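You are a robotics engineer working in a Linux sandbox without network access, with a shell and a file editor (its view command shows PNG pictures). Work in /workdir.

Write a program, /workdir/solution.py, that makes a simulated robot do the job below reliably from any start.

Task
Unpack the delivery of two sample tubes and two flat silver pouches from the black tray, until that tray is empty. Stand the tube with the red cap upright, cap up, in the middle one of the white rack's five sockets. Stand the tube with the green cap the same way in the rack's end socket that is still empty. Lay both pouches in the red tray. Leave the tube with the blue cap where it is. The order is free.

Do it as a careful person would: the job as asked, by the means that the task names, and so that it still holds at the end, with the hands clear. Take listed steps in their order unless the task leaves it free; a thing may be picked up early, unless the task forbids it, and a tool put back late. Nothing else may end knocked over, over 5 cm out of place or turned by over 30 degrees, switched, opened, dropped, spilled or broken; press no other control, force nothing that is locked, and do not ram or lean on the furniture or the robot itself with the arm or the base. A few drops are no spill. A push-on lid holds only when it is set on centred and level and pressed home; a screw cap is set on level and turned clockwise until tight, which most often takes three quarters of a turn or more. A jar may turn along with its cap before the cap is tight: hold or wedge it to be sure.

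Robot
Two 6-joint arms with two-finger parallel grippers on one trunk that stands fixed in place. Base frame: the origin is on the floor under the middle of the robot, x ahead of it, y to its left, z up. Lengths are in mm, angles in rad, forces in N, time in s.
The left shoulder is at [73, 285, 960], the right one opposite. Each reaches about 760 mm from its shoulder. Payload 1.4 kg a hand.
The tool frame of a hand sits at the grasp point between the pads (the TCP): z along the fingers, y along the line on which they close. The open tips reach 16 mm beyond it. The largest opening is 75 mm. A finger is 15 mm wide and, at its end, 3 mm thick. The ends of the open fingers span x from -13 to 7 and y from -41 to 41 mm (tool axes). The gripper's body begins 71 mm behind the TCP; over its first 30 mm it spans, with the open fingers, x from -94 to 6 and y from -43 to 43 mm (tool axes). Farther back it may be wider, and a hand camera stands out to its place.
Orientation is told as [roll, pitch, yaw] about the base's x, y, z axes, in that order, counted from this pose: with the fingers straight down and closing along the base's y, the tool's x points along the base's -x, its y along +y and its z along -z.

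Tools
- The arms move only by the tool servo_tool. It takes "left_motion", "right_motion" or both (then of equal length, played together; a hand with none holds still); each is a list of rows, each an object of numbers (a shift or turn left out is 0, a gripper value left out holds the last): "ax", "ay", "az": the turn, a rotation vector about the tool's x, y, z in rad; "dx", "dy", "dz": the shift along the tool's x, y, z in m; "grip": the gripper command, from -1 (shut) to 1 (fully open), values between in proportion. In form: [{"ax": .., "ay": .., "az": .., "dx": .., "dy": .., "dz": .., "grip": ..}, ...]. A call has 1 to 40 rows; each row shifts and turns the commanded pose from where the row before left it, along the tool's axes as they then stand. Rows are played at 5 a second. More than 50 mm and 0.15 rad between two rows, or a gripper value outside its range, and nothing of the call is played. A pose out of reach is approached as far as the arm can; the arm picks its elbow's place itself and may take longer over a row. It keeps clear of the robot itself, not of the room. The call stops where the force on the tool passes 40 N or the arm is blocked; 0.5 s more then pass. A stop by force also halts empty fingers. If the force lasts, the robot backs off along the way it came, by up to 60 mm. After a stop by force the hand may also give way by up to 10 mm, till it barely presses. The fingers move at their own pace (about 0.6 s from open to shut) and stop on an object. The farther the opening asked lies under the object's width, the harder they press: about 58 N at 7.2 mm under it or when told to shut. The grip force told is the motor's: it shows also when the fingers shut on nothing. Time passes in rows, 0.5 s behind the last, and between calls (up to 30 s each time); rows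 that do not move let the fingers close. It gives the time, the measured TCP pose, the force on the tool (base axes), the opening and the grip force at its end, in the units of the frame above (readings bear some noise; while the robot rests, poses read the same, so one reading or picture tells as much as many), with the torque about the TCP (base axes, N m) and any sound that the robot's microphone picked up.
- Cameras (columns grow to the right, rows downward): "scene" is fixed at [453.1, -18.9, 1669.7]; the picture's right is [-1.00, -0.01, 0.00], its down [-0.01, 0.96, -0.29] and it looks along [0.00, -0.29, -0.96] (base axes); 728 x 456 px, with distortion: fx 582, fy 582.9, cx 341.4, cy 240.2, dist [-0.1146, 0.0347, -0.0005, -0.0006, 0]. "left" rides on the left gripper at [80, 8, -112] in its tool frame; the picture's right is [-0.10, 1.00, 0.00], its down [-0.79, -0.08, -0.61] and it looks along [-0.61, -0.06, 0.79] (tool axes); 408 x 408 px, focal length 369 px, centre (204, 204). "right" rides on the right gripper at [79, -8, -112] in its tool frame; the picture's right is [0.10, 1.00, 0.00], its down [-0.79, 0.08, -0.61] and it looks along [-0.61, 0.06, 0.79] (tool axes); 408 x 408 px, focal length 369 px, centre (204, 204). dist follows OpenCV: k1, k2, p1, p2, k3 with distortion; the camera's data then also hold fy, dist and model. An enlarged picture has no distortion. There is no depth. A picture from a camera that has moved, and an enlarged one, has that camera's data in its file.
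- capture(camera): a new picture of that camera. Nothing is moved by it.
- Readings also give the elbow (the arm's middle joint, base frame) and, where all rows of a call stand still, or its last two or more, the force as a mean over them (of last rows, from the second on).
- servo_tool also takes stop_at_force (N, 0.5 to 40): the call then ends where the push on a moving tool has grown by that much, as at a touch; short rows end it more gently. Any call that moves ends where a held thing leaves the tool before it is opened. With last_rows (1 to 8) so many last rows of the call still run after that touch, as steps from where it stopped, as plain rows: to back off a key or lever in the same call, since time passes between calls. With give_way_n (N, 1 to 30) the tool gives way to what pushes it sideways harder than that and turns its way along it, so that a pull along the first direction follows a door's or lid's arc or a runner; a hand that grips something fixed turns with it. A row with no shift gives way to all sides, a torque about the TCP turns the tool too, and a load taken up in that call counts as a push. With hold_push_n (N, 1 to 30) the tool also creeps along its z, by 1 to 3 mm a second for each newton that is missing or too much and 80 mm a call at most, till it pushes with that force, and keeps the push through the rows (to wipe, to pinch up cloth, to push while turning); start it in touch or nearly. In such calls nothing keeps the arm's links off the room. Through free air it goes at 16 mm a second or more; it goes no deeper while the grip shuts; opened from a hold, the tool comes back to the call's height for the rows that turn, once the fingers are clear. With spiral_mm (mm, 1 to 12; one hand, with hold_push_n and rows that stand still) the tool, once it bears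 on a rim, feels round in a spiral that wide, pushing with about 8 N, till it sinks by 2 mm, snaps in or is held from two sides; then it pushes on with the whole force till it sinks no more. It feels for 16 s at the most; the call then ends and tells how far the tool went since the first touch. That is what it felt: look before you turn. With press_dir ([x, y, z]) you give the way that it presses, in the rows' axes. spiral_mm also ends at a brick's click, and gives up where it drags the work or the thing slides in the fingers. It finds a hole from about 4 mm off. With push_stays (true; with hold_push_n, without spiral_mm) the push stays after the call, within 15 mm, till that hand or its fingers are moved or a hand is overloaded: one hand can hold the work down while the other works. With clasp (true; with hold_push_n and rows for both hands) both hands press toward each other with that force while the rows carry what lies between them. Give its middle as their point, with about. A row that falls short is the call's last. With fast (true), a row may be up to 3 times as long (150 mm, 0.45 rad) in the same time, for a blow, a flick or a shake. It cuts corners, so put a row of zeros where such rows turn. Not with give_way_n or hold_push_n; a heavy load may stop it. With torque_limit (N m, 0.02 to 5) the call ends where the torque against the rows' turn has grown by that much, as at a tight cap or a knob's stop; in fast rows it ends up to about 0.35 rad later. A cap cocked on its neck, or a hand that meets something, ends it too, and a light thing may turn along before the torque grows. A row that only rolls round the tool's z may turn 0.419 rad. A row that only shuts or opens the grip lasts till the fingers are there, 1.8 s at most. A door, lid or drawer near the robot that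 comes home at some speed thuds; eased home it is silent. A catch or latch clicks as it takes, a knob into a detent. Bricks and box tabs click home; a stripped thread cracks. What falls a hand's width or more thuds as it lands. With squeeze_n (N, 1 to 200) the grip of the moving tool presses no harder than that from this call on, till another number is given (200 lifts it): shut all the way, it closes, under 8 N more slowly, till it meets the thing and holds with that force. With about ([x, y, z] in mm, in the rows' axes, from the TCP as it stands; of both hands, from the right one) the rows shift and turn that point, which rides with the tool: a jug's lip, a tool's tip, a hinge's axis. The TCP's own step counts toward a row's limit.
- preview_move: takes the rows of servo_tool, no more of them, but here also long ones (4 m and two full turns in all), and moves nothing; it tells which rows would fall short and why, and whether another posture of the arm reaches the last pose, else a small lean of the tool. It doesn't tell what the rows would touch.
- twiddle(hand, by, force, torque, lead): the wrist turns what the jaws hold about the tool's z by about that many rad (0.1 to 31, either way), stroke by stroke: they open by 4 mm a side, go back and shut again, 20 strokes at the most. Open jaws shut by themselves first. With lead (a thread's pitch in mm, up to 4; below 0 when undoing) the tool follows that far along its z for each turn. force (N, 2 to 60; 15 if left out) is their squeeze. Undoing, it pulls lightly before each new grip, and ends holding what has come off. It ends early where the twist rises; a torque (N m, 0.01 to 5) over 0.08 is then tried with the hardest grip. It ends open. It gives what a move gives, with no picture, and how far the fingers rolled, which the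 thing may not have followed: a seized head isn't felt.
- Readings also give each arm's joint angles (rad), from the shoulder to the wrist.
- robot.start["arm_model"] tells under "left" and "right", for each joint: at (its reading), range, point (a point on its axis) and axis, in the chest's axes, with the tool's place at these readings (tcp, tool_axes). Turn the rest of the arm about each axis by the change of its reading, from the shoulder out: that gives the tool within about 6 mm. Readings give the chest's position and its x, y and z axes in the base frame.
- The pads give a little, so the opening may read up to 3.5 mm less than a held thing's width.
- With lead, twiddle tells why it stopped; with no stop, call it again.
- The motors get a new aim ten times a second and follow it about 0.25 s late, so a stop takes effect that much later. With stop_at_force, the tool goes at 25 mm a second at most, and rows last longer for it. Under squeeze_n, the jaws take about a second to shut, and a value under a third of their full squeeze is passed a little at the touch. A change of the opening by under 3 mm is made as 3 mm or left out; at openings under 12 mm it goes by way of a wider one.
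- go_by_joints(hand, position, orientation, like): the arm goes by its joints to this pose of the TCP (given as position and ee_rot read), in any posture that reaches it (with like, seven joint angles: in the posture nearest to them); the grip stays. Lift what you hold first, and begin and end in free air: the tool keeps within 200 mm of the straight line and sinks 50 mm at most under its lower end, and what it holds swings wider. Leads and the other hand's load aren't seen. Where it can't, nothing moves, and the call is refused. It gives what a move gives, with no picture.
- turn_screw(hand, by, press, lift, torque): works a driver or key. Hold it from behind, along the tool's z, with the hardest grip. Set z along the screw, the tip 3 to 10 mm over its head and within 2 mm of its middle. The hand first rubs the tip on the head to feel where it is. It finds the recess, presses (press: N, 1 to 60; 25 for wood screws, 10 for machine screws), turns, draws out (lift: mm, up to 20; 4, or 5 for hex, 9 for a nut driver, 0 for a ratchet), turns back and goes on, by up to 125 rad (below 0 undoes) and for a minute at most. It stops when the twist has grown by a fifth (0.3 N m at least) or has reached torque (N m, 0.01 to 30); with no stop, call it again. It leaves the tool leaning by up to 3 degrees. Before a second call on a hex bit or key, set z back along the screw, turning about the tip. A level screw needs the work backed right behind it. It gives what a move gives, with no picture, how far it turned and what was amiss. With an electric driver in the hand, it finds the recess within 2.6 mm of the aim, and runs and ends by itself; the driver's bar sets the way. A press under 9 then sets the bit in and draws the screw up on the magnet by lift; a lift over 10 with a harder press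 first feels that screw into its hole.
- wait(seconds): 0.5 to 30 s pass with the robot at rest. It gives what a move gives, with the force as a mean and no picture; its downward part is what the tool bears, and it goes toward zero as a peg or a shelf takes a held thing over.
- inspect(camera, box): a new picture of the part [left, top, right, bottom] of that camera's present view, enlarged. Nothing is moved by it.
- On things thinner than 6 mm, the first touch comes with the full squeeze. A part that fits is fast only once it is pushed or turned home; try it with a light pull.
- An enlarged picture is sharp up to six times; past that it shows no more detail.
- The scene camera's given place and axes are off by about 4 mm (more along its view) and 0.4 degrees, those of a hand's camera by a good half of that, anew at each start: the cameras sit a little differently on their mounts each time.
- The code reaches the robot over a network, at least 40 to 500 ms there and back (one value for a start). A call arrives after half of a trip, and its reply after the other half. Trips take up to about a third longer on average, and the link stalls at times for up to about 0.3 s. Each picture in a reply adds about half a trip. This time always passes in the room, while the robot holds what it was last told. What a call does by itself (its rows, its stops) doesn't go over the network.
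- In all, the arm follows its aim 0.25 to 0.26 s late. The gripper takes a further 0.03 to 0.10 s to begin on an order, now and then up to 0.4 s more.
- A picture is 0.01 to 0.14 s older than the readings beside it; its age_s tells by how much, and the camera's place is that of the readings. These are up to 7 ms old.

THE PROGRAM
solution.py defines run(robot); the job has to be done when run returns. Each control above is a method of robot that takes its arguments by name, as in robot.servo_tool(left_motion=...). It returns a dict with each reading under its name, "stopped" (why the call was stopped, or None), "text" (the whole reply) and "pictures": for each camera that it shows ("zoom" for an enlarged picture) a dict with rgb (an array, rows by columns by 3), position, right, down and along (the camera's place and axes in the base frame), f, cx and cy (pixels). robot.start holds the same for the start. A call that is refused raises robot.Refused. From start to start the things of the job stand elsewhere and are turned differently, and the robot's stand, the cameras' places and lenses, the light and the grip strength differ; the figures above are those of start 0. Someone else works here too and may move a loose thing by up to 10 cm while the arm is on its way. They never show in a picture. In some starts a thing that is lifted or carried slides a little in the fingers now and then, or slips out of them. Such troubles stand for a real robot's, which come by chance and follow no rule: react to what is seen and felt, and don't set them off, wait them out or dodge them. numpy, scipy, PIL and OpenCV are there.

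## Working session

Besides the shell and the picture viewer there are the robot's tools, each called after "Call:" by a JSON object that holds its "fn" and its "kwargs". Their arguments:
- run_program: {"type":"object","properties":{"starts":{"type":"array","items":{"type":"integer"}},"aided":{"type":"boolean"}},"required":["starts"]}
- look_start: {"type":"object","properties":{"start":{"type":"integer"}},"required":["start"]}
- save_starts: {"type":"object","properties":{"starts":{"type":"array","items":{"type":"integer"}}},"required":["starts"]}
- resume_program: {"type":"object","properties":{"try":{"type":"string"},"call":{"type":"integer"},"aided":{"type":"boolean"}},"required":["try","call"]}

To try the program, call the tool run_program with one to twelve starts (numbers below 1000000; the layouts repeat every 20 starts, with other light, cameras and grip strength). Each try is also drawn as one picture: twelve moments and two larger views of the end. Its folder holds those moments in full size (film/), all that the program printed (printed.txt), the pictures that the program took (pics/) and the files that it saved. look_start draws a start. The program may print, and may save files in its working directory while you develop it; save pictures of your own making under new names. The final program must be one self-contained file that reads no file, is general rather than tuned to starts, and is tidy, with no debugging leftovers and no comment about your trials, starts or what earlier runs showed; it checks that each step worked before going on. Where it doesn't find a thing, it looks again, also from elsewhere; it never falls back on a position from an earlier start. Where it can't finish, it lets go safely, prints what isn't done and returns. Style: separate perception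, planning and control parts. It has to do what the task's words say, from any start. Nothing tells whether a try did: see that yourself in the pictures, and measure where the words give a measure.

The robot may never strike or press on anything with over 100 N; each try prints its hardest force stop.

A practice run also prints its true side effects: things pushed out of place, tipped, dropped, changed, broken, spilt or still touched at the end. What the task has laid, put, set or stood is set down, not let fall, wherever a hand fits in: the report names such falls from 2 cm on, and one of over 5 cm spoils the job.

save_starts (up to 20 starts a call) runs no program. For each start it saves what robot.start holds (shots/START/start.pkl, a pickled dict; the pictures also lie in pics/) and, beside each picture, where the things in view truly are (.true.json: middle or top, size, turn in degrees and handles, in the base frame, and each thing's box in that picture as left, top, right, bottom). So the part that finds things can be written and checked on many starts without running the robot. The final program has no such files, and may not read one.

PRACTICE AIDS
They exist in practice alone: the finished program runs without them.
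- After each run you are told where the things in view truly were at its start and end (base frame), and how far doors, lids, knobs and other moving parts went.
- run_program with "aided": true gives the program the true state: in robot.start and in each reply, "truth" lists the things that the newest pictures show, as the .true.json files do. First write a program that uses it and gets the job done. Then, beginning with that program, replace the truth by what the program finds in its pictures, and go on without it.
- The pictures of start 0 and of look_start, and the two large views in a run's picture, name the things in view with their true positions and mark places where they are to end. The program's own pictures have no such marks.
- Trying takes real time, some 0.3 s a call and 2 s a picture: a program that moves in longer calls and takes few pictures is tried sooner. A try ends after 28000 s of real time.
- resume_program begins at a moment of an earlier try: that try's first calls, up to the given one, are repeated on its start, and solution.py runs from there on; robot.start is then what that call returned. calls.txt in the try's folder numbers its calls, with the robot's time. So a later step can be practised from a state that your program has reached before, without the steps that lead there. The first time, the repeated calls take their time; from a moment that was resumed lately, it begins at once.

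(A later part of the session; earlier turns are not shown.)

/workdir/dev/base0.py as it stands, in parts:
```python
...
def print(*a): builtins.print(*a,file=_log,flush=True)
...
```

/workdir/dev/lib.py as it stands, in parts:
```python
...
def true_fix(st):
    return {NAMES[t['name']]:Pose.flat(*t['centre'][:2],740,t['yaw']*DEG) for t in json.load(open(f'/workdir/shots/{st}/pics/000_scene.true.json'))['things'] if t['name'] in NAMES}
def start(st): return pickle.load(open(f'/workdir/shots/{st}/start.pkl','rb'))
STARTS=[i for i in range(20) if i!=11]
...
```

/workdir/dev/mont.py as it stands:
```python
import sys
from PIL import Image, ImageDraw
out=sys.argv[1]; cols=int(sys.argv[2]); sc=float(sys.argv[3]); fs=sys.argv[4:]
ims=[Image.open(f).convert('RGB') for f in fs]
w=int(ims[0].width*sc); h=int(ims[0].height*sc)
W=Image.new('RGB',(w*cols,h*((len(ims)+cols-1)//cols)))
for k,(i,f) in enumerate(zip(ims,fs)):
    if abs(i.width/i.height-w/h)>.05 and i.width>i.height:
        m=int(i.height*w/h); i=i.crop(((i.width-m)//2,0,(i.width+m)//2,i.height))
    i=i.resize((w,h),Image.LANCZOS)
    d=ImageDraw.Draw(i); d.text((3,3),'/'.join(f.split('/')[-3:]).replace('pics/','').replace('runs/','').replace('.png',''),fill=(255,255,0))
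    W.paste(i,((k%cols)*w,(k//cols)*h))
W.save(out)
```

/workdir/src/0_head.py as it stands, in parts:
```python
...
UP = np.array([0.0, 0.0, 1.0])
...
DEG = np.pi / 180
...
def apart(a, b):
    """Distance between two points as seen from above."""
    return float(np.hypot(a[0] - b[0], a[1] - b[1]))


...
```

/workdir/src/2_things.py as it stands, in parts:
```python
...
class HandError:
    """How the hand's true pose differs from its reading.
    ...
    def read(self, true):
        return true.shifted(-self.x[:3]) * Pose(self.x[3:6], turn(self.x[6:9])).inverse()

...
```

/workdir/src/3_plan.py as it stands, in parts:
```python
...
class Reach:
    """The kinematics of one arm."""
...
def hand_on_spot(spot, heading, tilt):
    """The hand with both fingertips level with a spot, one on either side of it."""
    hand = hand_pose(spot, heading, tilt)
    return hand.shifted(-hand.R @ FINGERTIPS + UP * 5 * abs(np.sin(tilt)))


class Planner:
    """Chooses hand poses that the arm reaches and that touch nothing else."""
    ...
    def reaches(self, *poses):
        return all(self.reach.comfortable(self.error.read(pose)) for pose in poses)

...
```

```bash
cd /workdir && cat runs/013_start0/log.txt | cut -c1-220 | head -190
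```

```text
[3s #1]    mv l 13 aim [ 161.4   82.4 1009.3] off [ 3.4 -2.  -1. ] tilt 8.02 F [ 1.2 -2.8  2.3] w 75.00 g 0.00 
[6s #2]    mv r 11 aim [ 204.6 -472.5  989.3] off [-1.7  1.5 -3.2] tilt 6.88 F [ 0.7  0.8 -1.2] w 75.00 g 0.10 
[6s #3]    cap red tube=[ 606.5 -414.6  749.6] share=1.00
[6s #3]    cap green tube=[ 486.4 -415.4  749.6] share=1.00
[6s #3]    cap blue tube=[ 466.4 -305.1  750.6] share=1.00
[6s #3] survey bench=745.66 fixtures={black tray:<[ 548.2 -505.7  745.7] yaw0.1 z[ 0.   0.  57.3]>, red tray:<[ 514.2 -155.5  745.7] yaw-85.5 z[ 0.   0.  57.3]>, rack:<[ 546.3 -305.4  745.7] yaw0.2 z[ 0.   0.  57.3]>}
[6s #3]        tubes={red:[ 606.5 -414.6  749.6], green:[ 486.4 -415.4  749.6], blue:[ 466.4 -305.1  750.6]} pouches=((<[ 482.5 -555.1  757.7] yaw-90.0 z[ 0.   0.  57.3]>, 0.96, 1.86), (<[ 610.  -555.1  757.7] yaw-84.0 z
[12s #4]    mv r 12 aim [ 456.3 -304.5  925.7] off [-1.6 -0.1  1.3] tilt 11.92 F [-8.2 -0.3 -2.5] w 75.00 g 0.10 
[12s #5]       TRUE tube rack (540.00, -300.00, 760.00) size (214.00, 60.00, 40.00) yaw 0.00 tilt 0 (740.00, 780.00)
[12s #5] glance good=True x=[ 7.  -6.2  4.4 -3.3 -2.7 -0.4] r=[ 1.5 -2.7 -1.7] seen={black tray:(1.00, 47), red tray:(0.85, 33), rack:(0.94, 232)}
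[12s #5] plan heading=-15.13 tilt=31.00
[16s #6]    mv r 6 aim [ 465.2 -409.7  873. ] off [-0.7  0.8 -4.1] tilt 30.07 F [ 6.5 -2.2 -0.2] w 75.00 g 0.10 
[16s #7] glance good=True x=[ 5.7 -6.   7.4 -4.5 -2.8 -0.4] r=[ 1.  -2.4 -1.7] seen={black tray:(1.00, 52), red tray:(0.00, 0), rack:(0.58, 167)}
[16s #7]    cap green tube=[ 487.  -415.3  749.5] share=1.00
[18s #8]    mv r 7 aim [ 490.  -416.2  828.9] off [2.1 0.2 5.4] tilt 31.34 F [-0.3 -0.5  1.6] w 50.00 g 0.00 
[18s #9] glance good=True x=[ 5.5 -6.9  8.1 -4.8 -2.8 -0.1] r=[ 0.9 -2.5 -1.6] seen={black tray:(1.00, 50), red tray:(0.00, 0), rack:(0.57, 81)}
[18s #9]    cap green tube=[ 486.7 -415.8  749.2] share=0.98
[20s #10]    mv r 3 aim [ 487.5 -416.8  818.6] off [1.3 1.1 4.6] tilt 31.22 F [-6.9  1.4  1.3] w 50.00 g 0.10 
[23s #11]    mv r 4 aim [ 487.5 -416.8  818.6] off [0.4 0.7 2.9] tilt 30.87 F [-1.3 -0.2  0.7] w 20.90 g 21.80 
[23s #12] glance good=True x=[ 5.5 -7.4  8.  -4.8 -2.8 -0. ] r=[ 0.9 -2.5 -1.5] seen={black tray:(1.00, 56), red tray:(0.00, 0), rack:(0.61, 79)}
[23s #12] refit same=[0.79, 0.12, 0.18] best=[1.0, 0.56, 1.0] x=[-0.2  1.1  0.4] r=[0.15, -0.25]
[23s #12] held held=<[37.9  1.2 61.2] yaw162.4 z[-29.2  -0.2 -49.3]>
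[25s #13]    mv r 6 aim [ 487.6 -417.3  879.6] off [-3.7  1.6 -9.9] tilt 29.44 F [ 0.  -0.1 -2.4] w 20.90 g 21.90 
[27s #14]    mv r 8 aim [ 590.7 -331.6  879.6] off [ 0.1 -2.2  1.4] tilt 30.87 F [-6.6  0.2 -0.8] w 20.90 g 21.10 
[27s #15]       TRUE suspension tube (582.00, -324.00, 846.00) size (22.00, 22.00, 85.00) yaw 14.00 tilt 1 (803.00, 889.00)
[27s #15] glance good=True x=[ 3.7 -6.1  7.7 -5.5 -2.3  0.2] r=[ 0.8 -2.4 -1.6] seen={black tray:(1.00, 23), red tray:(0.00, 0), rack:(0.87, 62)}
[27s #15] held held=<[37.9  1.2 61.2] yaw162.4 z[-29.2  -0.2 -49.3]>
[30s #16]    mv r 9 aim [ 628.2 -306.8  864.6] off [-0.2  0.1  6.7] tilt 30.98 F [0.2, -0.3, 0.5] w 20.90 g 21.80 
[30s #17]       TRUE suspension tube (621.00, -298.00, 836.00) size (22.00, 22.00, 85.00) yaw 15.00 tilt 1 (793.00, 879.00)
[30s #17] glance good=True x=[ 3.7 -5.4  7.7 -5.7 -2.3  0.4] r=[ 0.8 -2.5 -1.6] seen={black tray:(1.00, 16), red tray:(0.00, 0), rack:(1.00, 19)}
[30s #17] held held=<[37.9  1.2 61.2] yaw162.4 z[-29.2  -0.2 -49.3]>
[30s #17] high [ 0.5  1.1 13.6]
[32s #18]    mv r 4 aim [ 628.4 -307.1  855.9] off [ 0.1 -0.4  5.6] tilt 30.66 F [0.1, -0.5, 1.0] w 20.90 g 21.90 
[32s #18] over [ 0.3 -0.7  3.9]
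[33s #19]    mv r 5 aim [ 628.1 -306.7  838. ] off [ 0.6 -0.2  7.2] tilt 30.78 F [-1.  -0.1  1.1] w 20.90 g 22.00 
[33s #19] in [  0.7   0.  -12.5]
[35s #20]    mv r 5 aim [ 627.6 -306.8  814.4] off [2.2 0.3 8.4] tilt 30.55 F [-0.3  0.6  2.4] w 20.90 g 21.70 
[35s #20] down [  1.5   0.7 -34.8]
[35s #21]       TRUE suspension tube (622.00, -298.00, 788.00) size (22.00, 22.00, 85.00) yaw 14.00 tilt 1 (745.00, 830.00)
[35s #21] glance good=True x=[ 3.3 -5.6  8.  -5.8 -2.3  0.4] r=[ 1.1 -2.3 -1.6] seen={black tray:(0.86, 22), red tray:(0.00, 0), rack:(0.84, 61)}
[38s #22]    mv r 5 aim [ 627.4 -307.   814.8] off [1.6 0.1 6.4] tilt 30.36 F [-3.4 -0.2  1. ] w 44.90 g 0.10 
[40s #23]    mv r 6 aim [ 612.4 -306.9  874.8] off [ 2.3  0.4 -5. ] tilt 29.96 F [ 8.1  0.3 -0.5] w 44.90 g 0.20 
[40s #24] glance good=True x=[ 3.5 -4.7  7.5 -5.9 -2.3  0.5] r=[ 1.1 -2.3 -1.6] seen={black tray:(0.95, 20), red tray:(0.00, 0), rack:(1.00, 33)}
[40s #24]    cap green tube=[ 629.6 -304.2  750.2] share=1.00
[40s #24] plan heading=-11.83 tilt=28.00
[42s #25]    mv r 6 aim [ 584.8 -410.1  872.8] off [ 0.8  0.3 -6.7] tilt 27.18 F [-0.2  0.8 -1.8] w 74.90 g 0.00 
[42s #26] glance good=True x=[ 3.4 -4.8  7.3 -5.9 -2.3  0.5] r=[ 1.2 -2.3 -1.6] seen={black tray:(1.00, 44), red tray:(0.00, 0), rack:(0.57, 21)}
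[42s #26]    cap red tube=[ 607.3 -416.6  749.5] share=1.00
[45s #27]    mv r 7 aim [ 610.  -417.2  828.7] off [2.1 1.3 8.6] tilt 28.55 F [ 0.5 -0.2  1.8] w 50.90 g 0.10 
[45s #28] glance good=True x=[ 3.7 -4.5  7.7 -5.9 -2.2  0.5] r=[ 1.2 -2.4 -1.5] seen={black tray:(1.00, 39), red tray:(0.00, 0), rack:(1.00, 6)}
[45s #28]    cap red tube=[ 606.9 -416.7  749.5] share=1.00
[46s #29]    mv r 4 aim [ 607.6 -418.6  815.6] off [2.9 1.2 8.9] tilt 28.17 F [ 0.2 -0.1  2.5] w 50.90 g 0.10 
[49s #30]    mv r 4 aim [ 607.6 -418.6  815.6] off [0.7 1.5 4.3] tilt 27.60 F [-6.2  2.  -0.9] w 20.90 g 20.20 
[49s #31]       TRUE suspension tube (600.00, -407.00, 787.00) size (22.00, 22.00, 85.00) yaw 3.00 tilt 0 (744.00, 830.00)
[49s #31] glance good=True x=[ 3.9 -4.6  7.3 -5.9 -2.1  0.5] r=[ 1.2 -2.4 -1.4] seen={black tray:(1.00, 40), red tray:(0.00, 0), rack:(1.00, 8)}
[49s #31] refit same=[0.47, 0.18, 0.29] best=[1.0, 0.45, 0.79] x=[-0.4  1.3  0.8] r=[0.5, -0.14]
[49s #31] held held=<[33.6  1.8 60.9] yaw166.8 z[-26.4  -0.3 -50.8]>
[52s #32]    mv r 6 aim [ 607.8 -418.6  877.2] off [ -2.3   2.7 -12. ] tilt 26.33 F [ 0.4 -0.2 -1.4] w 20.90 g 20.50 
[54s #33]    mv r 8 aim [ 511.2 -333.1  877.2] off [-1.6 -2.  -5.2] tilt 26.44 F [ 5.4  0.  -0.8] w 20.90 g 21.10 
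[54s #34]       TRUE suspension tube (501.00, -329.00, 840.00) size (22.00, 22.00, 85.00) yaw 14.00 tilt 1 (797.00, 883.00)
[54s #34] glance good=True x=[ 4.4 -6.5  7.9 -5.4 -2.3  0.3] r=[ 1.4 -2.1 -1.7] seen={black tray:(1.00, 39), red tray:(0.85, 19), rack:(0.89, 94)}
[54s #34] held held=<[33.6  1.8 60.9] yaw166.8 z[-26.4  -0.3 -50.8]>
[57s #35]    mv r 9 aim [ 548.1 -307.4  862.2] off [ 0.  -0.6  4.8] tilt 27.65 F [ 1.9 -1.3  1.4] w 20.90 g 20.80 
[57s #36]       TRUE suspension tube (540.00, -299.00, 835.00) size (22.00, 22.00, 85.00) yaw 14.00 tilt 0 (792.00, 877.00)
[57s #36] glance good=True x=[ 4.5 -5.2  8.3 -5.6 -2.2  0.5] r=[ 1.3 -2.1 -1.8] seen={black tray:(1.00, 37), red tray:(0.86, 14), rack:(1.00, 71)}
[57s #36] held held=<[33.6  1.8 60.9] yaw166.8 z[-26.4  -0.3 -50.8]>
[57s #36] high [ 0.6  1.  12.1]
[58s #37]    mv r 3 aim [ 548.  -307.   855.4] off [-0.2  0.1  5.5] tilt 27.48 F [ 1.1 -1.5  0.7] w 20.90 g 21.20 
[58s #37] over [-0.2  1.   5.8]
[60s #38]    mv r 5 aim [ 548.3 -307.6  835.7] off [0.2 0.5 5.3] tilt 27.36 F [ 0.4 -0.4  1.3] w 20.90 g 20.90 
[60s #38] in [  0.2   0.3 -14.2]
[62s #39]    mv r 5 aim [ 547.9 -308.   813.9] off [1.4 0.  6.1] tilt 27.53 F [-0.3, -0.4, 0.6] w 20.90 g 21.20 
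[62s #39] down [  1.4  -0.4 -35.2]
[62s #40]       TRUE suspension tube (541.00, -299.00, 788.00) size (22.00, 22.00, 85.00) yaw 14.00 tilt 0 (745.00, 830.00)
[62s #40] glance good=True x=[ 4.5 -4.8  8.4 -5.6 -2.2  0.5] r=[ 1.3 -2.1 -1.9] seen={black tray:(0.95, 39), red tray:(0.60, 18), rack:(1.00, 65)}
[64s #41]    mv r 5 aim [ 548.  -307.6  814. ] off [ 1.8 -0.3  5.8] tilt 27.94 F [0.2, 0.3, 0.8] w 44.90 g 0.00 
[66s #42]    mv r 6 aim [ 533.  -307.4  874. ] off [ 2.6  0.4 -4.3] tilt 27.48 F [ 4.1 -0.6  0.3] w 44.90 g 0.00 
[66s #43] glance good=True x=[ 4.7 -4.7  8.  -5.6 -2.2  0.5] r=[ 1.2 -2.1 -1.9] seen={black tray:(0.97, 36), red tray:(0.89, 17), rack:(0.98, 92)}
[66s #43]    cap red tube=[ 548.5 -304.9  750.3] share=1.00
[66s #43] pinch (0, 0, 10, 75)
[66s #43] mode 0.00
[70s #44]    mv r 18 aim [ 482.5 -552.1  820.7] off [-0.8 -1.4  3. ] tilt 0.52 F [-4.9  3.7  0.2] w 74.90 g 0.20 
[70s #45] glance good=True x=[ 7.  -4.5  6.6 -5.2 -1.9  0.3] r=[-0.6 -1.5 -1.5] seen={black tray:(1.00, 33), red tray:(0.00, 0), rack:(0.00, 0)}
[73s #46]    mv r 6 aim [ 482.5 -552.1  777.7] off [ 1.  -1.3  6.3] tilt 0.50 F [-1.9  1.   1.4] w 74.90 g 0.00 
[74s #47]    mv r 3 aim [ 481.5 -550.8  774.7] off [ 1.4 -2.4  6.7] tilt 0.28 F [ 0.1 -0.6  1.7] w 74.90 g 0.00 
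[75s #48]    mv r 3 aim [ 481.5 -550.8  771.7] off [ 0.6 -1.4  6.4] tilt 0.28 F [-0.6 -0.9  1.4] w 74.90 g 0.10 
[76s #49]    mv r 3 aim [ 481.5 -550.8  768.7] off [ 1.1 -1.5  7.7] tilt 0.28 F [-0.1, 0.7, 0.8] w 74.90 g 0.00 
[78s #50]    mv r 3 aim [ 481.5 -550.8  765.7] off [ 1.2 -1.6  8.9] tilt 0.44 F [0.1 0.3 1.5] w 74.90 g 0.00 
[79s #51]    mv r 3 aim [ 481.5 -550.8  762.7] off [ 1.1 -1.   9. ] tilt 0.28 F [-3.   2.4  2.5] w 74.90 g 0.20 
[80s #52]    mv r 3 aim [ 481.5 -550.8  759.7] off [ 1.  -0.9 10.5] tilt 0.16 F [-5.1  2.8  1.7] w 74.90 g 0.60 
[82s #53]    mv r 3 aim [ 481.5 -550.8  756.7] off [ 1.3 -0.9 13.3] tilt 0.16 F [-5.4  3.5  4.5] w 74.90 g 0.10 
[82s #53] pressed [18.3 15.7 12.4 10.7  8.9  6.   4.5  4.3]
[82s #54]       TRUE sample pouch (477.00, -551.00, 754.00) size None yaw None tilt None None
[86s #55]    mv r 6 aim [ 481.5 -550.8  756.7] off [ 3.9 -1.3 13.5] tilt 0.86 F [ 1.6 -1.6  4.5] w 43.10 g 1.10 
[86s #55] closed
[86s #56]       TRUE sample pouch (478.00, -551.00, 758.00) size None yaw None tilt None None
[89s #57]    mv r 6 aim [ 481.5 -550.8  756.7] off [ 4.8 -1.3 13.4] tilt 0.85 F [-3.8  2.8  4. ] w 24.80 g 6.30 
[89s #57] closed
[91s #58]    mv r 3 aim [ 481.5 -550.8  756.7] off [ 5.8 -0.7 13.6] tilt 0.92 F [ 3.2 -3.4  3.2] w 18.00 g 5.30 
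[91s #58] closed [4.8 0.6 4.6]
[93s #60]    mv r 9 aim [ 482.5 -552.1  815.7] off [ -2.6   3.  -11. ] tilt 1.39 F [ 0.1  0.2 -2.4] w 15.20 g 8.10 
[95s #61]    mv r 7 aim [ 482.5 -552.1  879.7] off [ -2.8   2.  -11.6] tilt 3.44 F [ 0.3  0.7 -1.6] w 15.10 g 7.90 
[97s #62]    mv r 5 aim [ 452.5 -492.1  879.7] off [-3.9 -0.1 -8.1] tilt 3.41 F [-1.4  0.6 -2.3] w 15.10 g 8.00 
[99s #63]    mv r 5 aim [ 482.5 -552.1  879.7] off [-1.9  1.9  1.7] tilt 4.78 F [-11.2   7.2  -2.3] w 15.10 g 7.70 
[99s #63] closed
[99s #64]       TRUE sample pouch (471.00, -549.00, 869.00) size None yaw None tilt None None
[101s #65]    mv r 7 aim [ 482.5 -552.1  815.7] off [-1.   1.5  1. ] tilt 0.08 F [-5.3  3.3  0. ] w 15.10 g 7.90 
[103s #66]    mv r 6 aim [ 482.5 -552.1  779.7] off [ 1.  -0.6  4. ] tilt 0.53 F [ 2.6 -2.5  0.2] w 15.10 g 7.70 
[104s #67]    mv r 3 aim [ 481.5 -551.5  776.7] off [ 1.  -0.9  4.3] tilt 0.16 F [-3.6  2.7  0.6] w 15.10 g 7.50 
[106s #68]    mv r 3 aim [ 481.5 -551.5  773.7] off [ 1.  -1.   6.6] tilt 0.13 F [-1.8  2.   1.3] w 15.10 g 7.50 
[107s #69]    mv r 3 aim [ 481.5 -551.5  770.7] off [ 1.  -1.1  8.8] tilt 0.16 F [-1.9  0.9  1.2] w 15.10 g 7.40 
[107s #69] pressed [18.  15.3 14.6 13.8]
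[107s #70]       TRUE sample pouch (473.00, -550.00, 767.00) size None yaw None tilt None None
[115s #71]    mv r 11 aim [ 481.5 -551.5  770.7] off [-0.1 -0.1  2.8] tilt 0.34 F [-5.3  3.8 -0.3] w 75.00 g 0.00 
[115s #72]       TRUE sample pouch (463.00, -551.00, 762.00) size None yaw None tilt None None
[118s #73]    mv r 7 aim [ 482.5 -552.1  825.7] off [ -2.7   2.8 -10.3] tilt 1.29 F [ 1.2 -1.3 -1.7] w 75.00 g 0.10 
[118s #74] pinch (90, 0, 10, 75)
[118s #74] mode 32.00
[122s #75]    mv r 20 aim [ 599.  -556.3  819.3] off [-3.  -1.2  1.8] tilt 31.54 F [0.1, -1.0, -0.2] w 75.00 g 0.10 
[122s #76] glance good=True x=[  6.2 -10.1   5.1  -4.8  -1.9   0.3] r=[ 1.5 -1.3 -2. ] seen={black tray:(1.00, 39), red tray:(0.00, 0), rack:(0.00, 0)}
[125s #77]    mv r 6 aim [ 599.  -556.3  776.3] off [-0.5 -1.3  7.2] tilt 31.79 F [-1.8  2.3  1.3] w 75.00 g 0.00 
[126s #78]    mv r 3 aim [ 599.5 -555.   773.3] off [-0.4 -0.9  6.1] tilt 32.03 F [-4.6  2.4  0.9] w 75.00 g 0.10 
[127s #79]    mv r 3 aim [ 599.5 -555.   770.3] off [-0.3 -1.3  7.1] tilt 32.03 F [-4.   2.2  1.7] w 75.00 g 0.10 
[128s #80]    mv r 3 aim [ 599.5 -555.   767.3] off [ 0.5 -1.6  8.3] tilt 32.20 F [-2.2  1.7  1.4] w 75.00 g 0.10 
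[130s #81]    mv r 3 aim [ 599.5 -555.   764.3] off [ 0.9 -2.1  8.7] tilt 32.31 F [-1.2  0.2  1.9] w 75.00 g 0.00 
[131s #82]    mv r 3 aim [ 599.5 -555.   761.3] off [-0.2 -1.4  6.5] tilt 31.92 F [-4.8  2.6  1. ] w 75.00 g 0.10 
[132s #83]    mv r 3 aim [ 599.5 -555.   758.3] off [ 1.1 -2.5  9.6] tilt 32.43 F [-2.7  1.8  1.8] w 75.00 g 0.10 
[134s #84]    mv r 3 aim [ 599.5 -555.   755.3] off [ 2.3 -2.4 12.5] tilt 32.48 F [-1.8  0.5  3.1] w 75.00 g 0.10 
[134s #84] pressed [19.2 15.1 13.1 11.3  8.7  3.5  3.6  3.5]
[142s #86]    mv r 6 aim [ 599.5 -555.   755.3] off [ 7.1 -2.4 12.6] tilt 34.09 F [-3.   2.   2.9] w 43.60 g 0.50 
[142s #86] closed
[142s #87]       TRUE sample pouch (611.00, -551.00, 753.00) size None yaw None tilt None None
[145s #88]    mv r 6 aim [ 599.5 -555.   755.3] off [ 7.1 -2.9 12.9] tilt 34.03 F [-4.6  3.5  2.5] w 14.00 g 1.00 
[145s #88] closed
[147s #89]    mv r 3 aim [ 599.5 -555.   755.3] off [ 8.5 -3.1 14.1] tilt 34.20 F [-1.4  0.5  2.4] w 6.70 g 9.70 
[147s #89] closed [ 9.  -1.9  5.1]
[147s #90]       TRUE sample pouch (610.00, -547.00, 757.00) size None yaw None tilt None None
[150s #91]    mv r 9 aim [ 599.  -556.3  814.3] off [ -7.1   4.5 -18.5] tilt 30.42 F [-7.1  4.3 -2.7] w 6.20 g 5.90 
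[152s #92]    mv r 7 aim [ 599.  -556.3  879.7] off [ -3.7   0.9 -14. ] tilt 34.71 F [ 1.3 -1.8 -2.5] w 5.20 g 12.30 
[153s #93]    mv r 5 aim [ 569.  -496.3  879.7] off [ -5.8   0.4 -12.1] tilt 34.53 F [ 5.5 -2.7 -1.4] w 5.20 g 13.30 
[155s #94]    mv r 5 aim [ 599.  -556.3  879.7] off [-2.9  1.1 -0.8] tilt 35.41 F [-6.6  4.2 -0.9] w 5.40 g 13.70 
[155s #94] closed
[155s #95]       TRUE sample pouch (591.00, -546.00, 851.00) size None yaw None tilt None None
[157s #96]    mv r 7 aim [ 599.  -556.3  814.3] off [-4.3  1.3  0.6] tilt 31.35 F [-5.6  3.4 -0.1] w 5.40 g 14.50 
[159s #97]    mv r 6 aim [ 599.  -556.3  778.3] off [ 0.5 -0.3 10.3] tilt 32.30 F [-3.   1.9  2.8] w 5.10 g 12.10 
[160s #98]    mv r 3 aim [ 598.5 -556.   775.3] off [ 0.5 -1.5  9.5] tilt 32.25 F [-5.1  4.   1.1] w 5.10 g 12.50 
[162s #99]    mv r 3 aim [ 598.5 -556.   772.3] off [ 1.3 -1.5 11. ] tilt 32.30 F [-2.4  1.1  1.5] w 5.10 g 12.10 
[163s #100]    mv r 3 aim [ 598.5 -556.   769.3] off [ 1.3 -2.1 12.3] tilt 32.30 F [-3.4  1.6  3. ] w 5.10 g 12.70 
[164s #101]    mv r 3 aim [ 598.5 -556.   766.3] off [ 2.6 -2.5 13.7] tilt 32.58 F [-4.7  2.7  1.8] w 5.10 g 12.10 
[166s #102]    mv r 3 aim [ 598.5 -556.   763.3] off [ 3.7 -3.3 14.4] tilt 32.93 F [-11.3   5.8   3.6] w 5.00 g 11.60 
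[167s #103]    mv r 3 aim [ 598.5 -556.   760.3] off [ 4.8 -3.5 17.2] tilt 33.21 F [-1.6  1.5  3.6] w 4.80 g 10.50 
[168s #104]    mv r 3 aim [ 598.5 -556.   757.3] off [ 6.5 -4.2 18.5] tilt 33.61 F [-0.9  1.8  4. ] w 5.00 g 11.70 
[168s #104] pressed [24.3 20.5 19.  17.3 15.7 13.4 13.2 11.5]
[168s #105]       TRUE sample pouch (604.00, -549.00, 759.00) size None yaw None tilt None None
[172s #106]    mv r 11 aim [ 598.5 -556.   757.3] off [ 4.8 -2.8 11.7] tilt 32.99 F [-5.2  3.7  2.1] w 75.00 g 0.10 
[172s #107]       TRUE sample pouch (605.00, -573.00, 757.00) size None yaw None tilt None None
[174s #108]    mv r 8 aim [ 599.  -556.3  824.3] off [ -5.7   3.4 -17.1] tilt 30.61 F [-0.4 -0.2 -2.8] w 75.00 g 0.00 
[174s #109]       TRUE sample pouch (593.00, -576.00, 776.00) size None yaw None tilt None None
[178s #110]    mv r 16 aim [ 204.6 -472.5  989.3] off [ 2.4 -2.   1.5] tilt 8.29 F [ 1.6 -2.4  1.4] w 75.00 g 0.00 
```

```bash
cd /workdir && python3 dev/mont.py /tmp/m.png 7 0.55 runs/013_start0/x_0[5-7]*.png runs/013_start2/x_*.png runs/013_start1/x_*.png
```

```text
Traceback (most recent call last):
  File "/workdir/dev/mont.py", line 4, in <module>
    ims=[Image.open(f).convert('RGB') for f in fs]
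         ~~~~~~~~~~^^^
FileNotFoundError: [Errno 2] No such file or directory: 'runs/013_start2/x_*.png'
```

View /tmp/m.png

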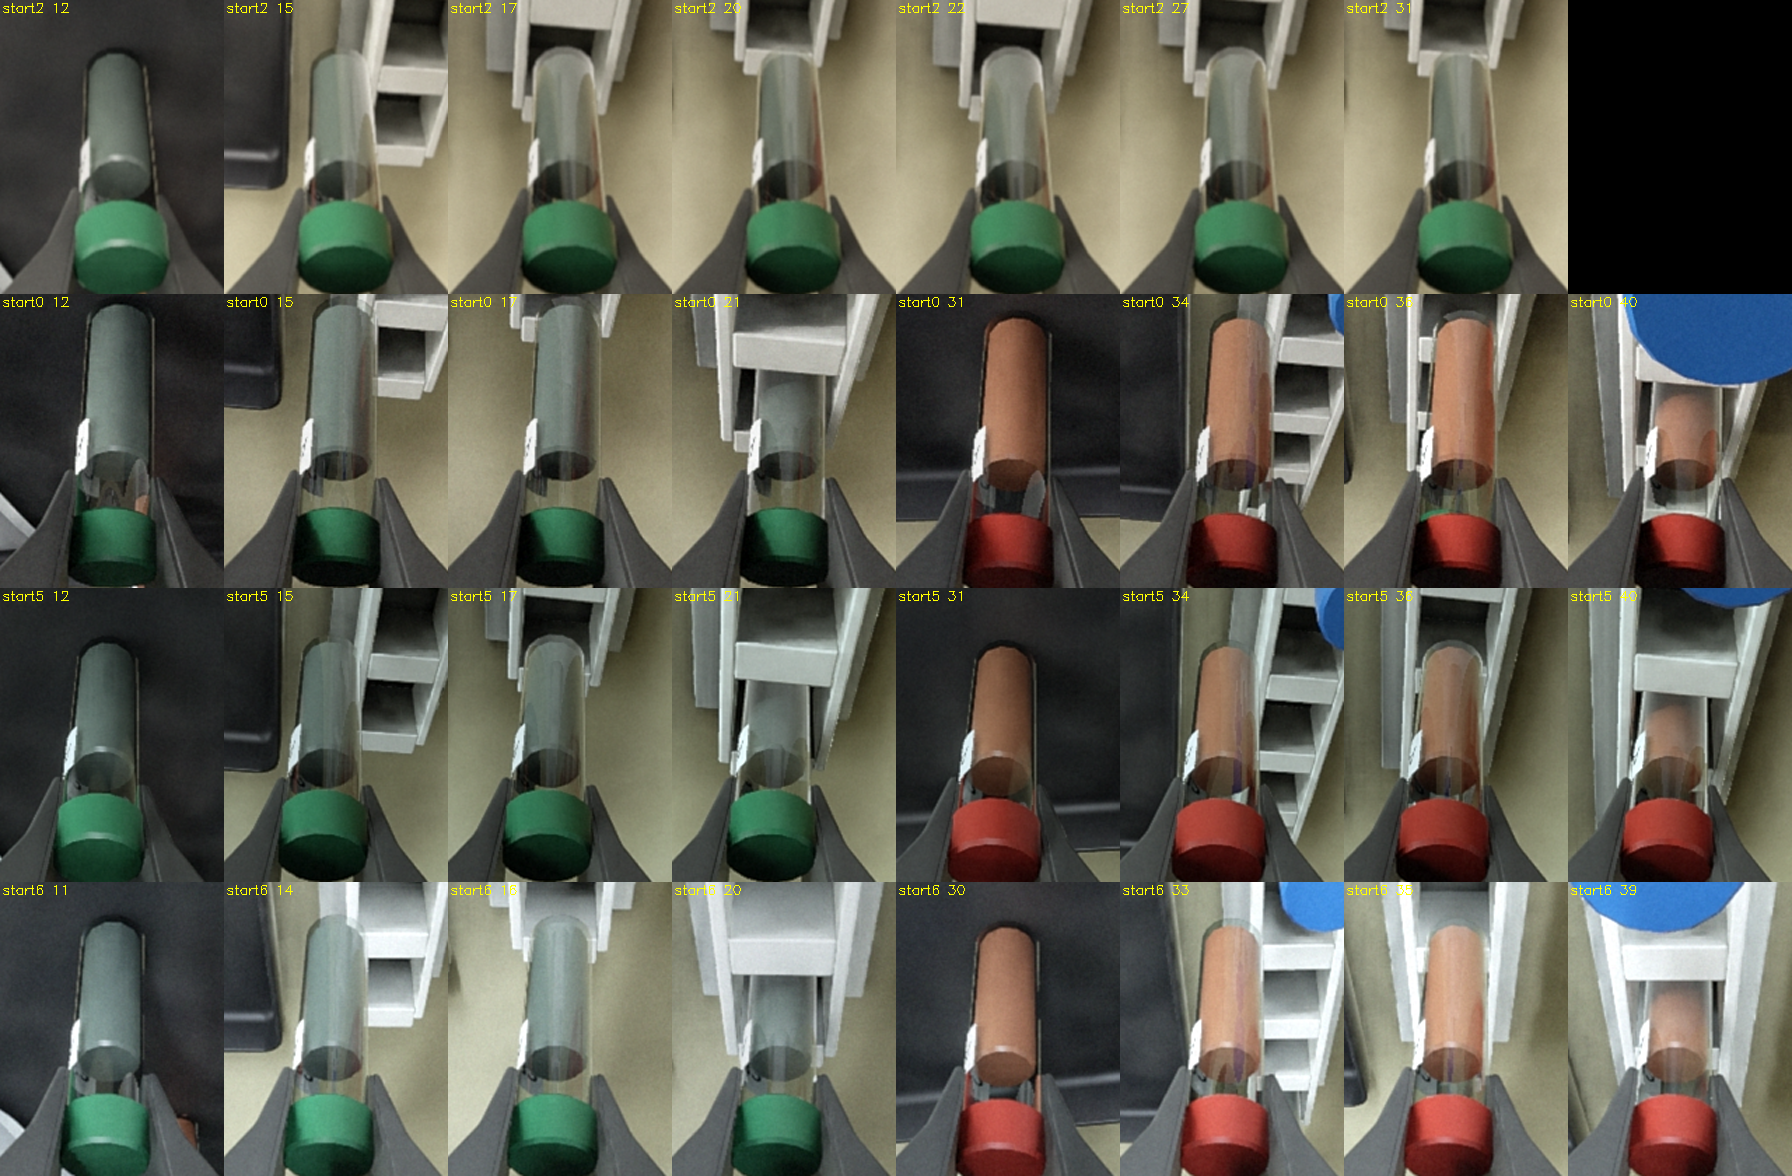

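```bash
cd /workdir && ls runs/013_start*/x_* | wc -l; python3 dev/mont.py /tmp/m.png 7 0.55 runs/013_start0/x_0[5-7]*.png $(ls runs/013_start1/x_*.png runs/013_start3/x_*.png 2>/dev/null)
```

```text
70
```

View /tmp/m.png

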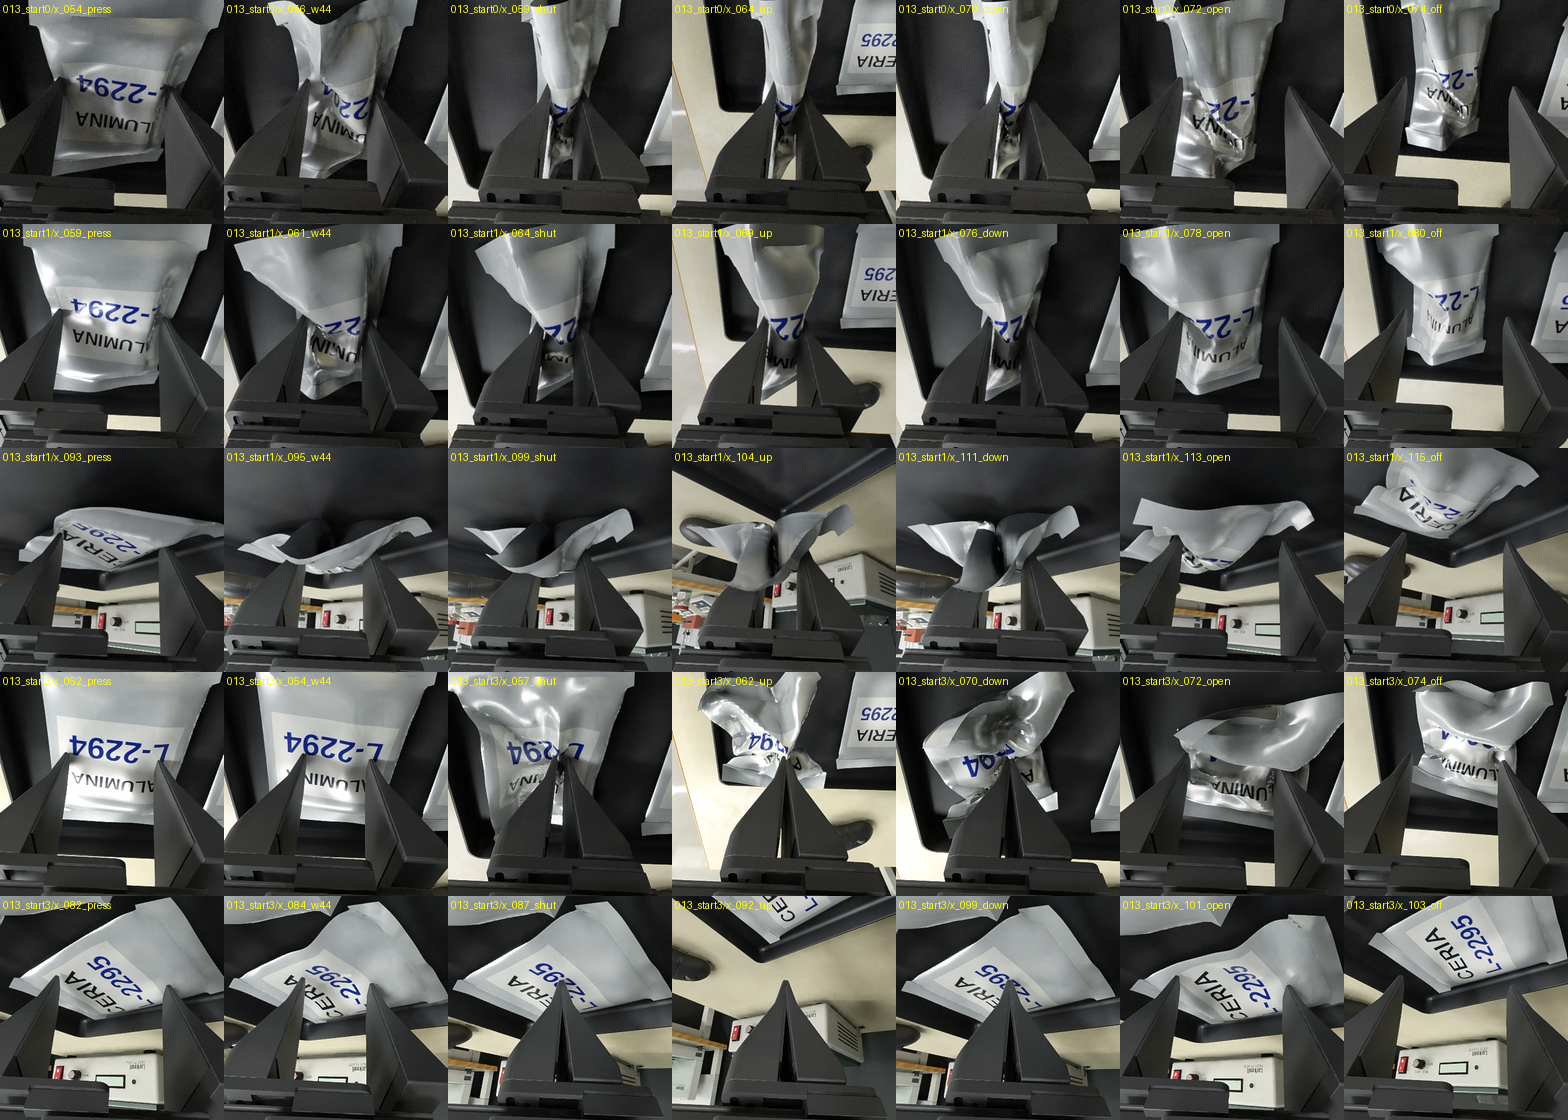

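```bash
cd /workdir && python3 - <<'P'
import re
for st in (0,1,3,5,6):
    L=open(f'runs/013_start{st}/log.txt').read().split('\n'); mv=[]
    for l in L:
        m=re.search(r'mv r \d+ aim \[(.*?)\] off \[(.*?)\] tilt (\S+) F \[(.*?)\] w (\S+)',l)
        if m: mv.append((float(m[2].replace(',',' ').split()[2]),float(m[4].replace(',',' ').split()[2]),float(m[5])))
        if 'pinch' in l: print(st,l.split('] ')[1])
        if 'pressed' in l:
            hs=[float(x) for x in l.split('pressed')[1].strip(' []').split()]
            print('    w%.0f'%mv[-1][2],' '.join(f'{h:.1f}/{o:.1f}/{f:.1f}' for h,(o,f,_) in zip(hs,mv[-len(hs):])))
        if 'closed [' in l: print('    ',l.split('] ',1)[1],mv[-1])
P
cat > /tmp/lay.py <<'P'
exec(open('/workdir/dev/lib.py').read())
for st in STARTS:
    s=start(st); f=true_fix(st); r=Reach(s,'right'); pl=Planner(r,HandError())
    b=f['black tray'].p; out=[]
    for dx,yaw in ((-65,-90),(65,-84)):
        p=np.array([b[0]+dx,b[1]-50,748.]); row=[]
        for sk in (0,15,30,45,60,90):
            h=(yaw+sk)*DEG
            t=next((t for t in range(0,56,2) if pl.reaches(hand_on_spot(p,h,t*DEG),hand_on_spot(p+UP*40,h,t*DEG))),None)
            row.append('--' if t is None else '%2d'%t)
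        out.append('r%.0f '%apart(p,r.shoulder)+' '.join(row))
    rt=f['red tray']
    print(st,b[:2],r.shoulder,' | '.join(out),'| red',rt.p[:2],'yaw %.0f r%.0f'%(rt.yaw/DEG,apart(rt.p,r.shoulder)))
P
python3 /tmp/lay.py
```

```text
0 pinch (0, 0, 10, 75)
    w75 18.3/6.3/1.4 15.7/6.7/1.7 12.4/6.4/1.4 10.7/7.7/0.8 8.9/8.9/1.5 6.0/9.0/2.5 4.5/10.5/1.7 4.3/13.3/4.5
     closed [4.8 0.6 4.6] (13.6, 3.2, 18.0)
    w15 18.0/4.0/0.2 15.3/4.3/0.6 14.6/6.6/1.3 13.8/8.8/1.2
0 pinch (90, 0, 10, 75)
    w75 19.2/7.2/1.3 15.1/6.1/0.9 13.1/7.1/1.7 11.3/8.3/1.4 8.7/8.7/1.9 3.5/6.5/1.0 3.6/9.6/1.8 3.5/12.5/3.1
     closed [ 9.  -1.9  5.1] (14.1, 2.4, 6.7)
    w5 24.3/10.3/2.8 20.5/9.5/1.1 19.0/11.0/1.5 17.3/12.3/3.0 15.7/13.7/1.8 13.4/14.4/3.6 13.2/17.2/3.6 11.5/18.5/4.0
1 pinch (0, 0, 6, 75)
    w75 19.5/7.5/1.4 13.9/4.9/1.2 12.8/6.8/0.8 9.9/6.9/1.4 8.1/8.1/1.8 5.2/8.2/2.1 3.4/9.4/2.3 3.2/12.2/3.6
     closed [ 1.4 -0.6  3.4] (12.4, 5.0, 23.0)
    w23 20.6/6.6/0.9 16.5/5.5/0.7 13.8/5.8/0.7 13.5/8.5/2.9 13.1/11.1/3.7
1 pinch (30, 0, 10, 75)
    w74 16.2/4.2/0.6 14.7/5.7/-0.2 13.6/7.6/1.7 12.2/9.2/1.7 10.7/10.7/1.9 8.6/11.6/2.8 6.6/12.6/3.0 4.8/13.8/2.9 3.5/15.5/2.7 3.1/18.1/4.5
     closed [12.3 -3.9  2.7] (17.7, 3.1, 25.0)
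    w22 18.9/4.9/1.5 15.0/4.0/1.8 14.2/6.2/1.1 12.6/7.6/1.3 12.2/10.2/2.2
3 pinch (0, 0, 10, 62)
    w62 17.2/5.2/1.4 15.5/6.5/1.3 13.2/7.2/1.5 10.8/7.8/1.8 10.2/10.2/2.1 9.6/12.6/2.3
     closed [ 5.1 -0.6  8.1] (11.1, 3.6, 6.1)
    w0 23.1/9.1/2.2 19.1/8.1/1.8 17.6/9.6/2.5 15.3/10.3/2.7 14.0/12.0/4.0 13.7/14.7/3.8
3 pinch (45, 0, 10, 75)
    w75 22.8/10.8/1.5 14.9/5.9/1.3 12.4/6.4/1.5 12.1/9.1/0.9 11.5/11.5/1.4
     closed [0.5 0.1 7.3] (7.3, 0.7, 0.0)
    w0 23.4/9.4/2.2 14.0/3.0/0.8 10.7/2.7/0.1 10.0/5.0/0.4 9.3/7.3/0.9
5 pinch (90, 0, 10, 75)
    w75 17.6/5.6/1.5 13.1/4.1/1.7 11.7/5.7/2.9 9.6/6.6/1.2 5.2/5.2/1.0 3.7/6.7/1.9 2.9/8.9/3.3 2.5/11.5/4.0
     closed [ 0.1 -1.3  2.4] (11.4, 4.7, 10.4)
    w4 19.0/5.0/2.5 14.2/3.2/1.9 12.7/4.7/1.0 10.6/5.6/2.5 10.1/8.1/2.8 9.0/10.0/3.6
5 pinch (20, 0, 15, 75)
    w75 17.2/5.2/1.5 12.5/3.5/0.2 10.2/4.2/0.9 8.1/5.1/1.8 6.1/6.1/1.9 5.2/8.2/2.3 3.0/9.0/2.0 2.4/11.4/3.3 2.0/14.0/3.1
     closed [ 9.7 -4.9  2.6] (14.6, 4.9, 23.8)
    w21 13.9/-0.1/1.0 12.8/1.8/1.6 13.4/5.4/0.5
6 pinch (0, -2, 10, 75)
    w75 16.9/4.9/0.8 14.8/5.8/1.3 12.4/6.4/0.9 9.4/6.4/0.9 7.2/7.2/1.2 5.8/8.8/2.4 5.5/11.5/3.3
     closed [ 4.9 -0.2  6.1] (10.1, 2.9, 15.7)
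    w14 18.4/4.4/0.4 15.6/4.6/1.0 15.3/7.3/2.7 14.6/9.6/3.8 12.9/10.9/4.0 12.6/13.6/3.9
6 pinch (90, 4, 10, 75)
    w75 19.5/7.5/1.3 13.0/4.0/1.4 12.5/6.5/1.4 10.1/7.1/1.6 6.6/6.6/1.6 5.3/8.3/2.0 5.2/11.2/2.7
     closed [ 9.2 -1.4  2.1] (12.1, 3.0, 9.4)
    w5 22.4/8.4/1.8 20.0/9.0/1.6 17.3/9.3/2.4 13.8/8.8/2.0 12.5/10.5/2.3 11.2/12.2/2.3 9.9/13.9/3.5 7.9/14.9/2.6 6.9/16.9/2.9 6.1/19.1/4.2
0 [ 540. -500.] [  60.  -300.1  919.3] r484  0  2  4  4  4  4 | r600 -- 40 34 30 30 34 | red [ 508. -150.] yaw 94 r472
1 [ 540. -450.] [  60.  -299.9  918.9] r461  0  0  0  0  0  0 | r581 54 36 30 26 26 28 | red [ 543. -127.] yaw 5 r513
2 [ 490. -500.] [  60.1 -300.1  919.1] r442  0  0  0  0  0  0 | r554 30 24 22 20 20 22 | red [ 520. -143.] yaw -10 r486
3 [ 540. -500.] [  59.9 -299.9  919.1] r485  0  2  4  4  4  4 | r600 -- 40 34 30 30 34 | red [ 484. -137.] yaw 174 r454
4 [ 540. -500.] [  60.  -299.9  919. ] r485  0  2  4  4  4  4 | r600 -- 40 34 30 30 34 | red [ 558. -160.] yaw -85 r517
5 [ 490. -500.] [  59.9 -300.   919.2] r442  0  0  0  0  0  0 | r555 30 24 22 20 20 22 | red [ 487. -155.] yaw -163 r451
6 [ 490. -550.] [  60.1 -300.   918.9] r472  0  0  2  2  2  0 | r579 38 30 26 26 26 30 | red [ 461. -185.] yaw -178 r417
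7 [ 490. -450.] [  59.9 -300.   919. ] r416  0  0  0  0  0  0 | r534 22 18 16 16 16 16 | red [ 502. -102.] yaw -9 r484
8 [ 490. -500.] [  60.  -299.9  919.2] r442  0  0  0  0  0  0 | r555 30 24 22 20 20 22 | red [ 483. -139.] yaw -171 r453
9 [ 540. -450.] [  60.1 -300.1  919. ] r461  0  0  0  0  0  0 | r580 54 36 30 26 26 28 | red [ 476. -104.] yaw 90 r460
10 [ 490. -550.] [  60.  -300.1  919.2] r472  0  0  2  2  2  0 | r579 38 30 26 26 26 30 | red [ 539. -194.] yaw -8 r491
12 [ 540. -500.] [  59.8 -299.9  919.1] r485  0  2  4  4  4  4 | r600 -- 40 34 30 30 34 | red [ 554. -135.] yaw 176 r521
13 [ 540. -500.] [  59.9 -299.9  919.2] r485  0  2  4  4  4  4 | r600 -- 40 34 30 30 34 | red [ 485. -147.] yaw 13 r452
14 [ 490. -550.] [  59.9 -300.2  919.1] r472  0  0  2  2  2  0 | r579 38 30 26 26 26 30 | red [ 429. -204.] yaw 174 r381
15 [ 490. -450.] [  60.  -299.8  919. ] r416  0  0  0  0  0  0 | r534 22 18 16 16 16 16 | red [ 470. -100.] yaw 89 r456
16 [ 490. -500.] [  60.  -300.1  918.9] r442  0  0  0  0  0  0 | r555 30 24 22 20 20 22 | red [ 503. -141.] yaw 177 r471
17 [ 490. -450.] [  59.8 -300.   919. ] r416  0  0  0  0  0  0 | r534 22 18 16 16 16 16 | red [ 455. -127.] yaw 180 r431
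18 [ 490. -500.] [  60.2 -300.1  919.1] r442  0  0  0  0  0  0 | r554 30 24 22 20 20 22 | red [ 530. -164.] yaw 6 r489
19 [ 540. -500.] [  60. -300.  919.] r484  0  2  4  4  4  4 | r600 -- 40 34 30 30 34 | red [ 513. -158.] yaw 21 r475
```

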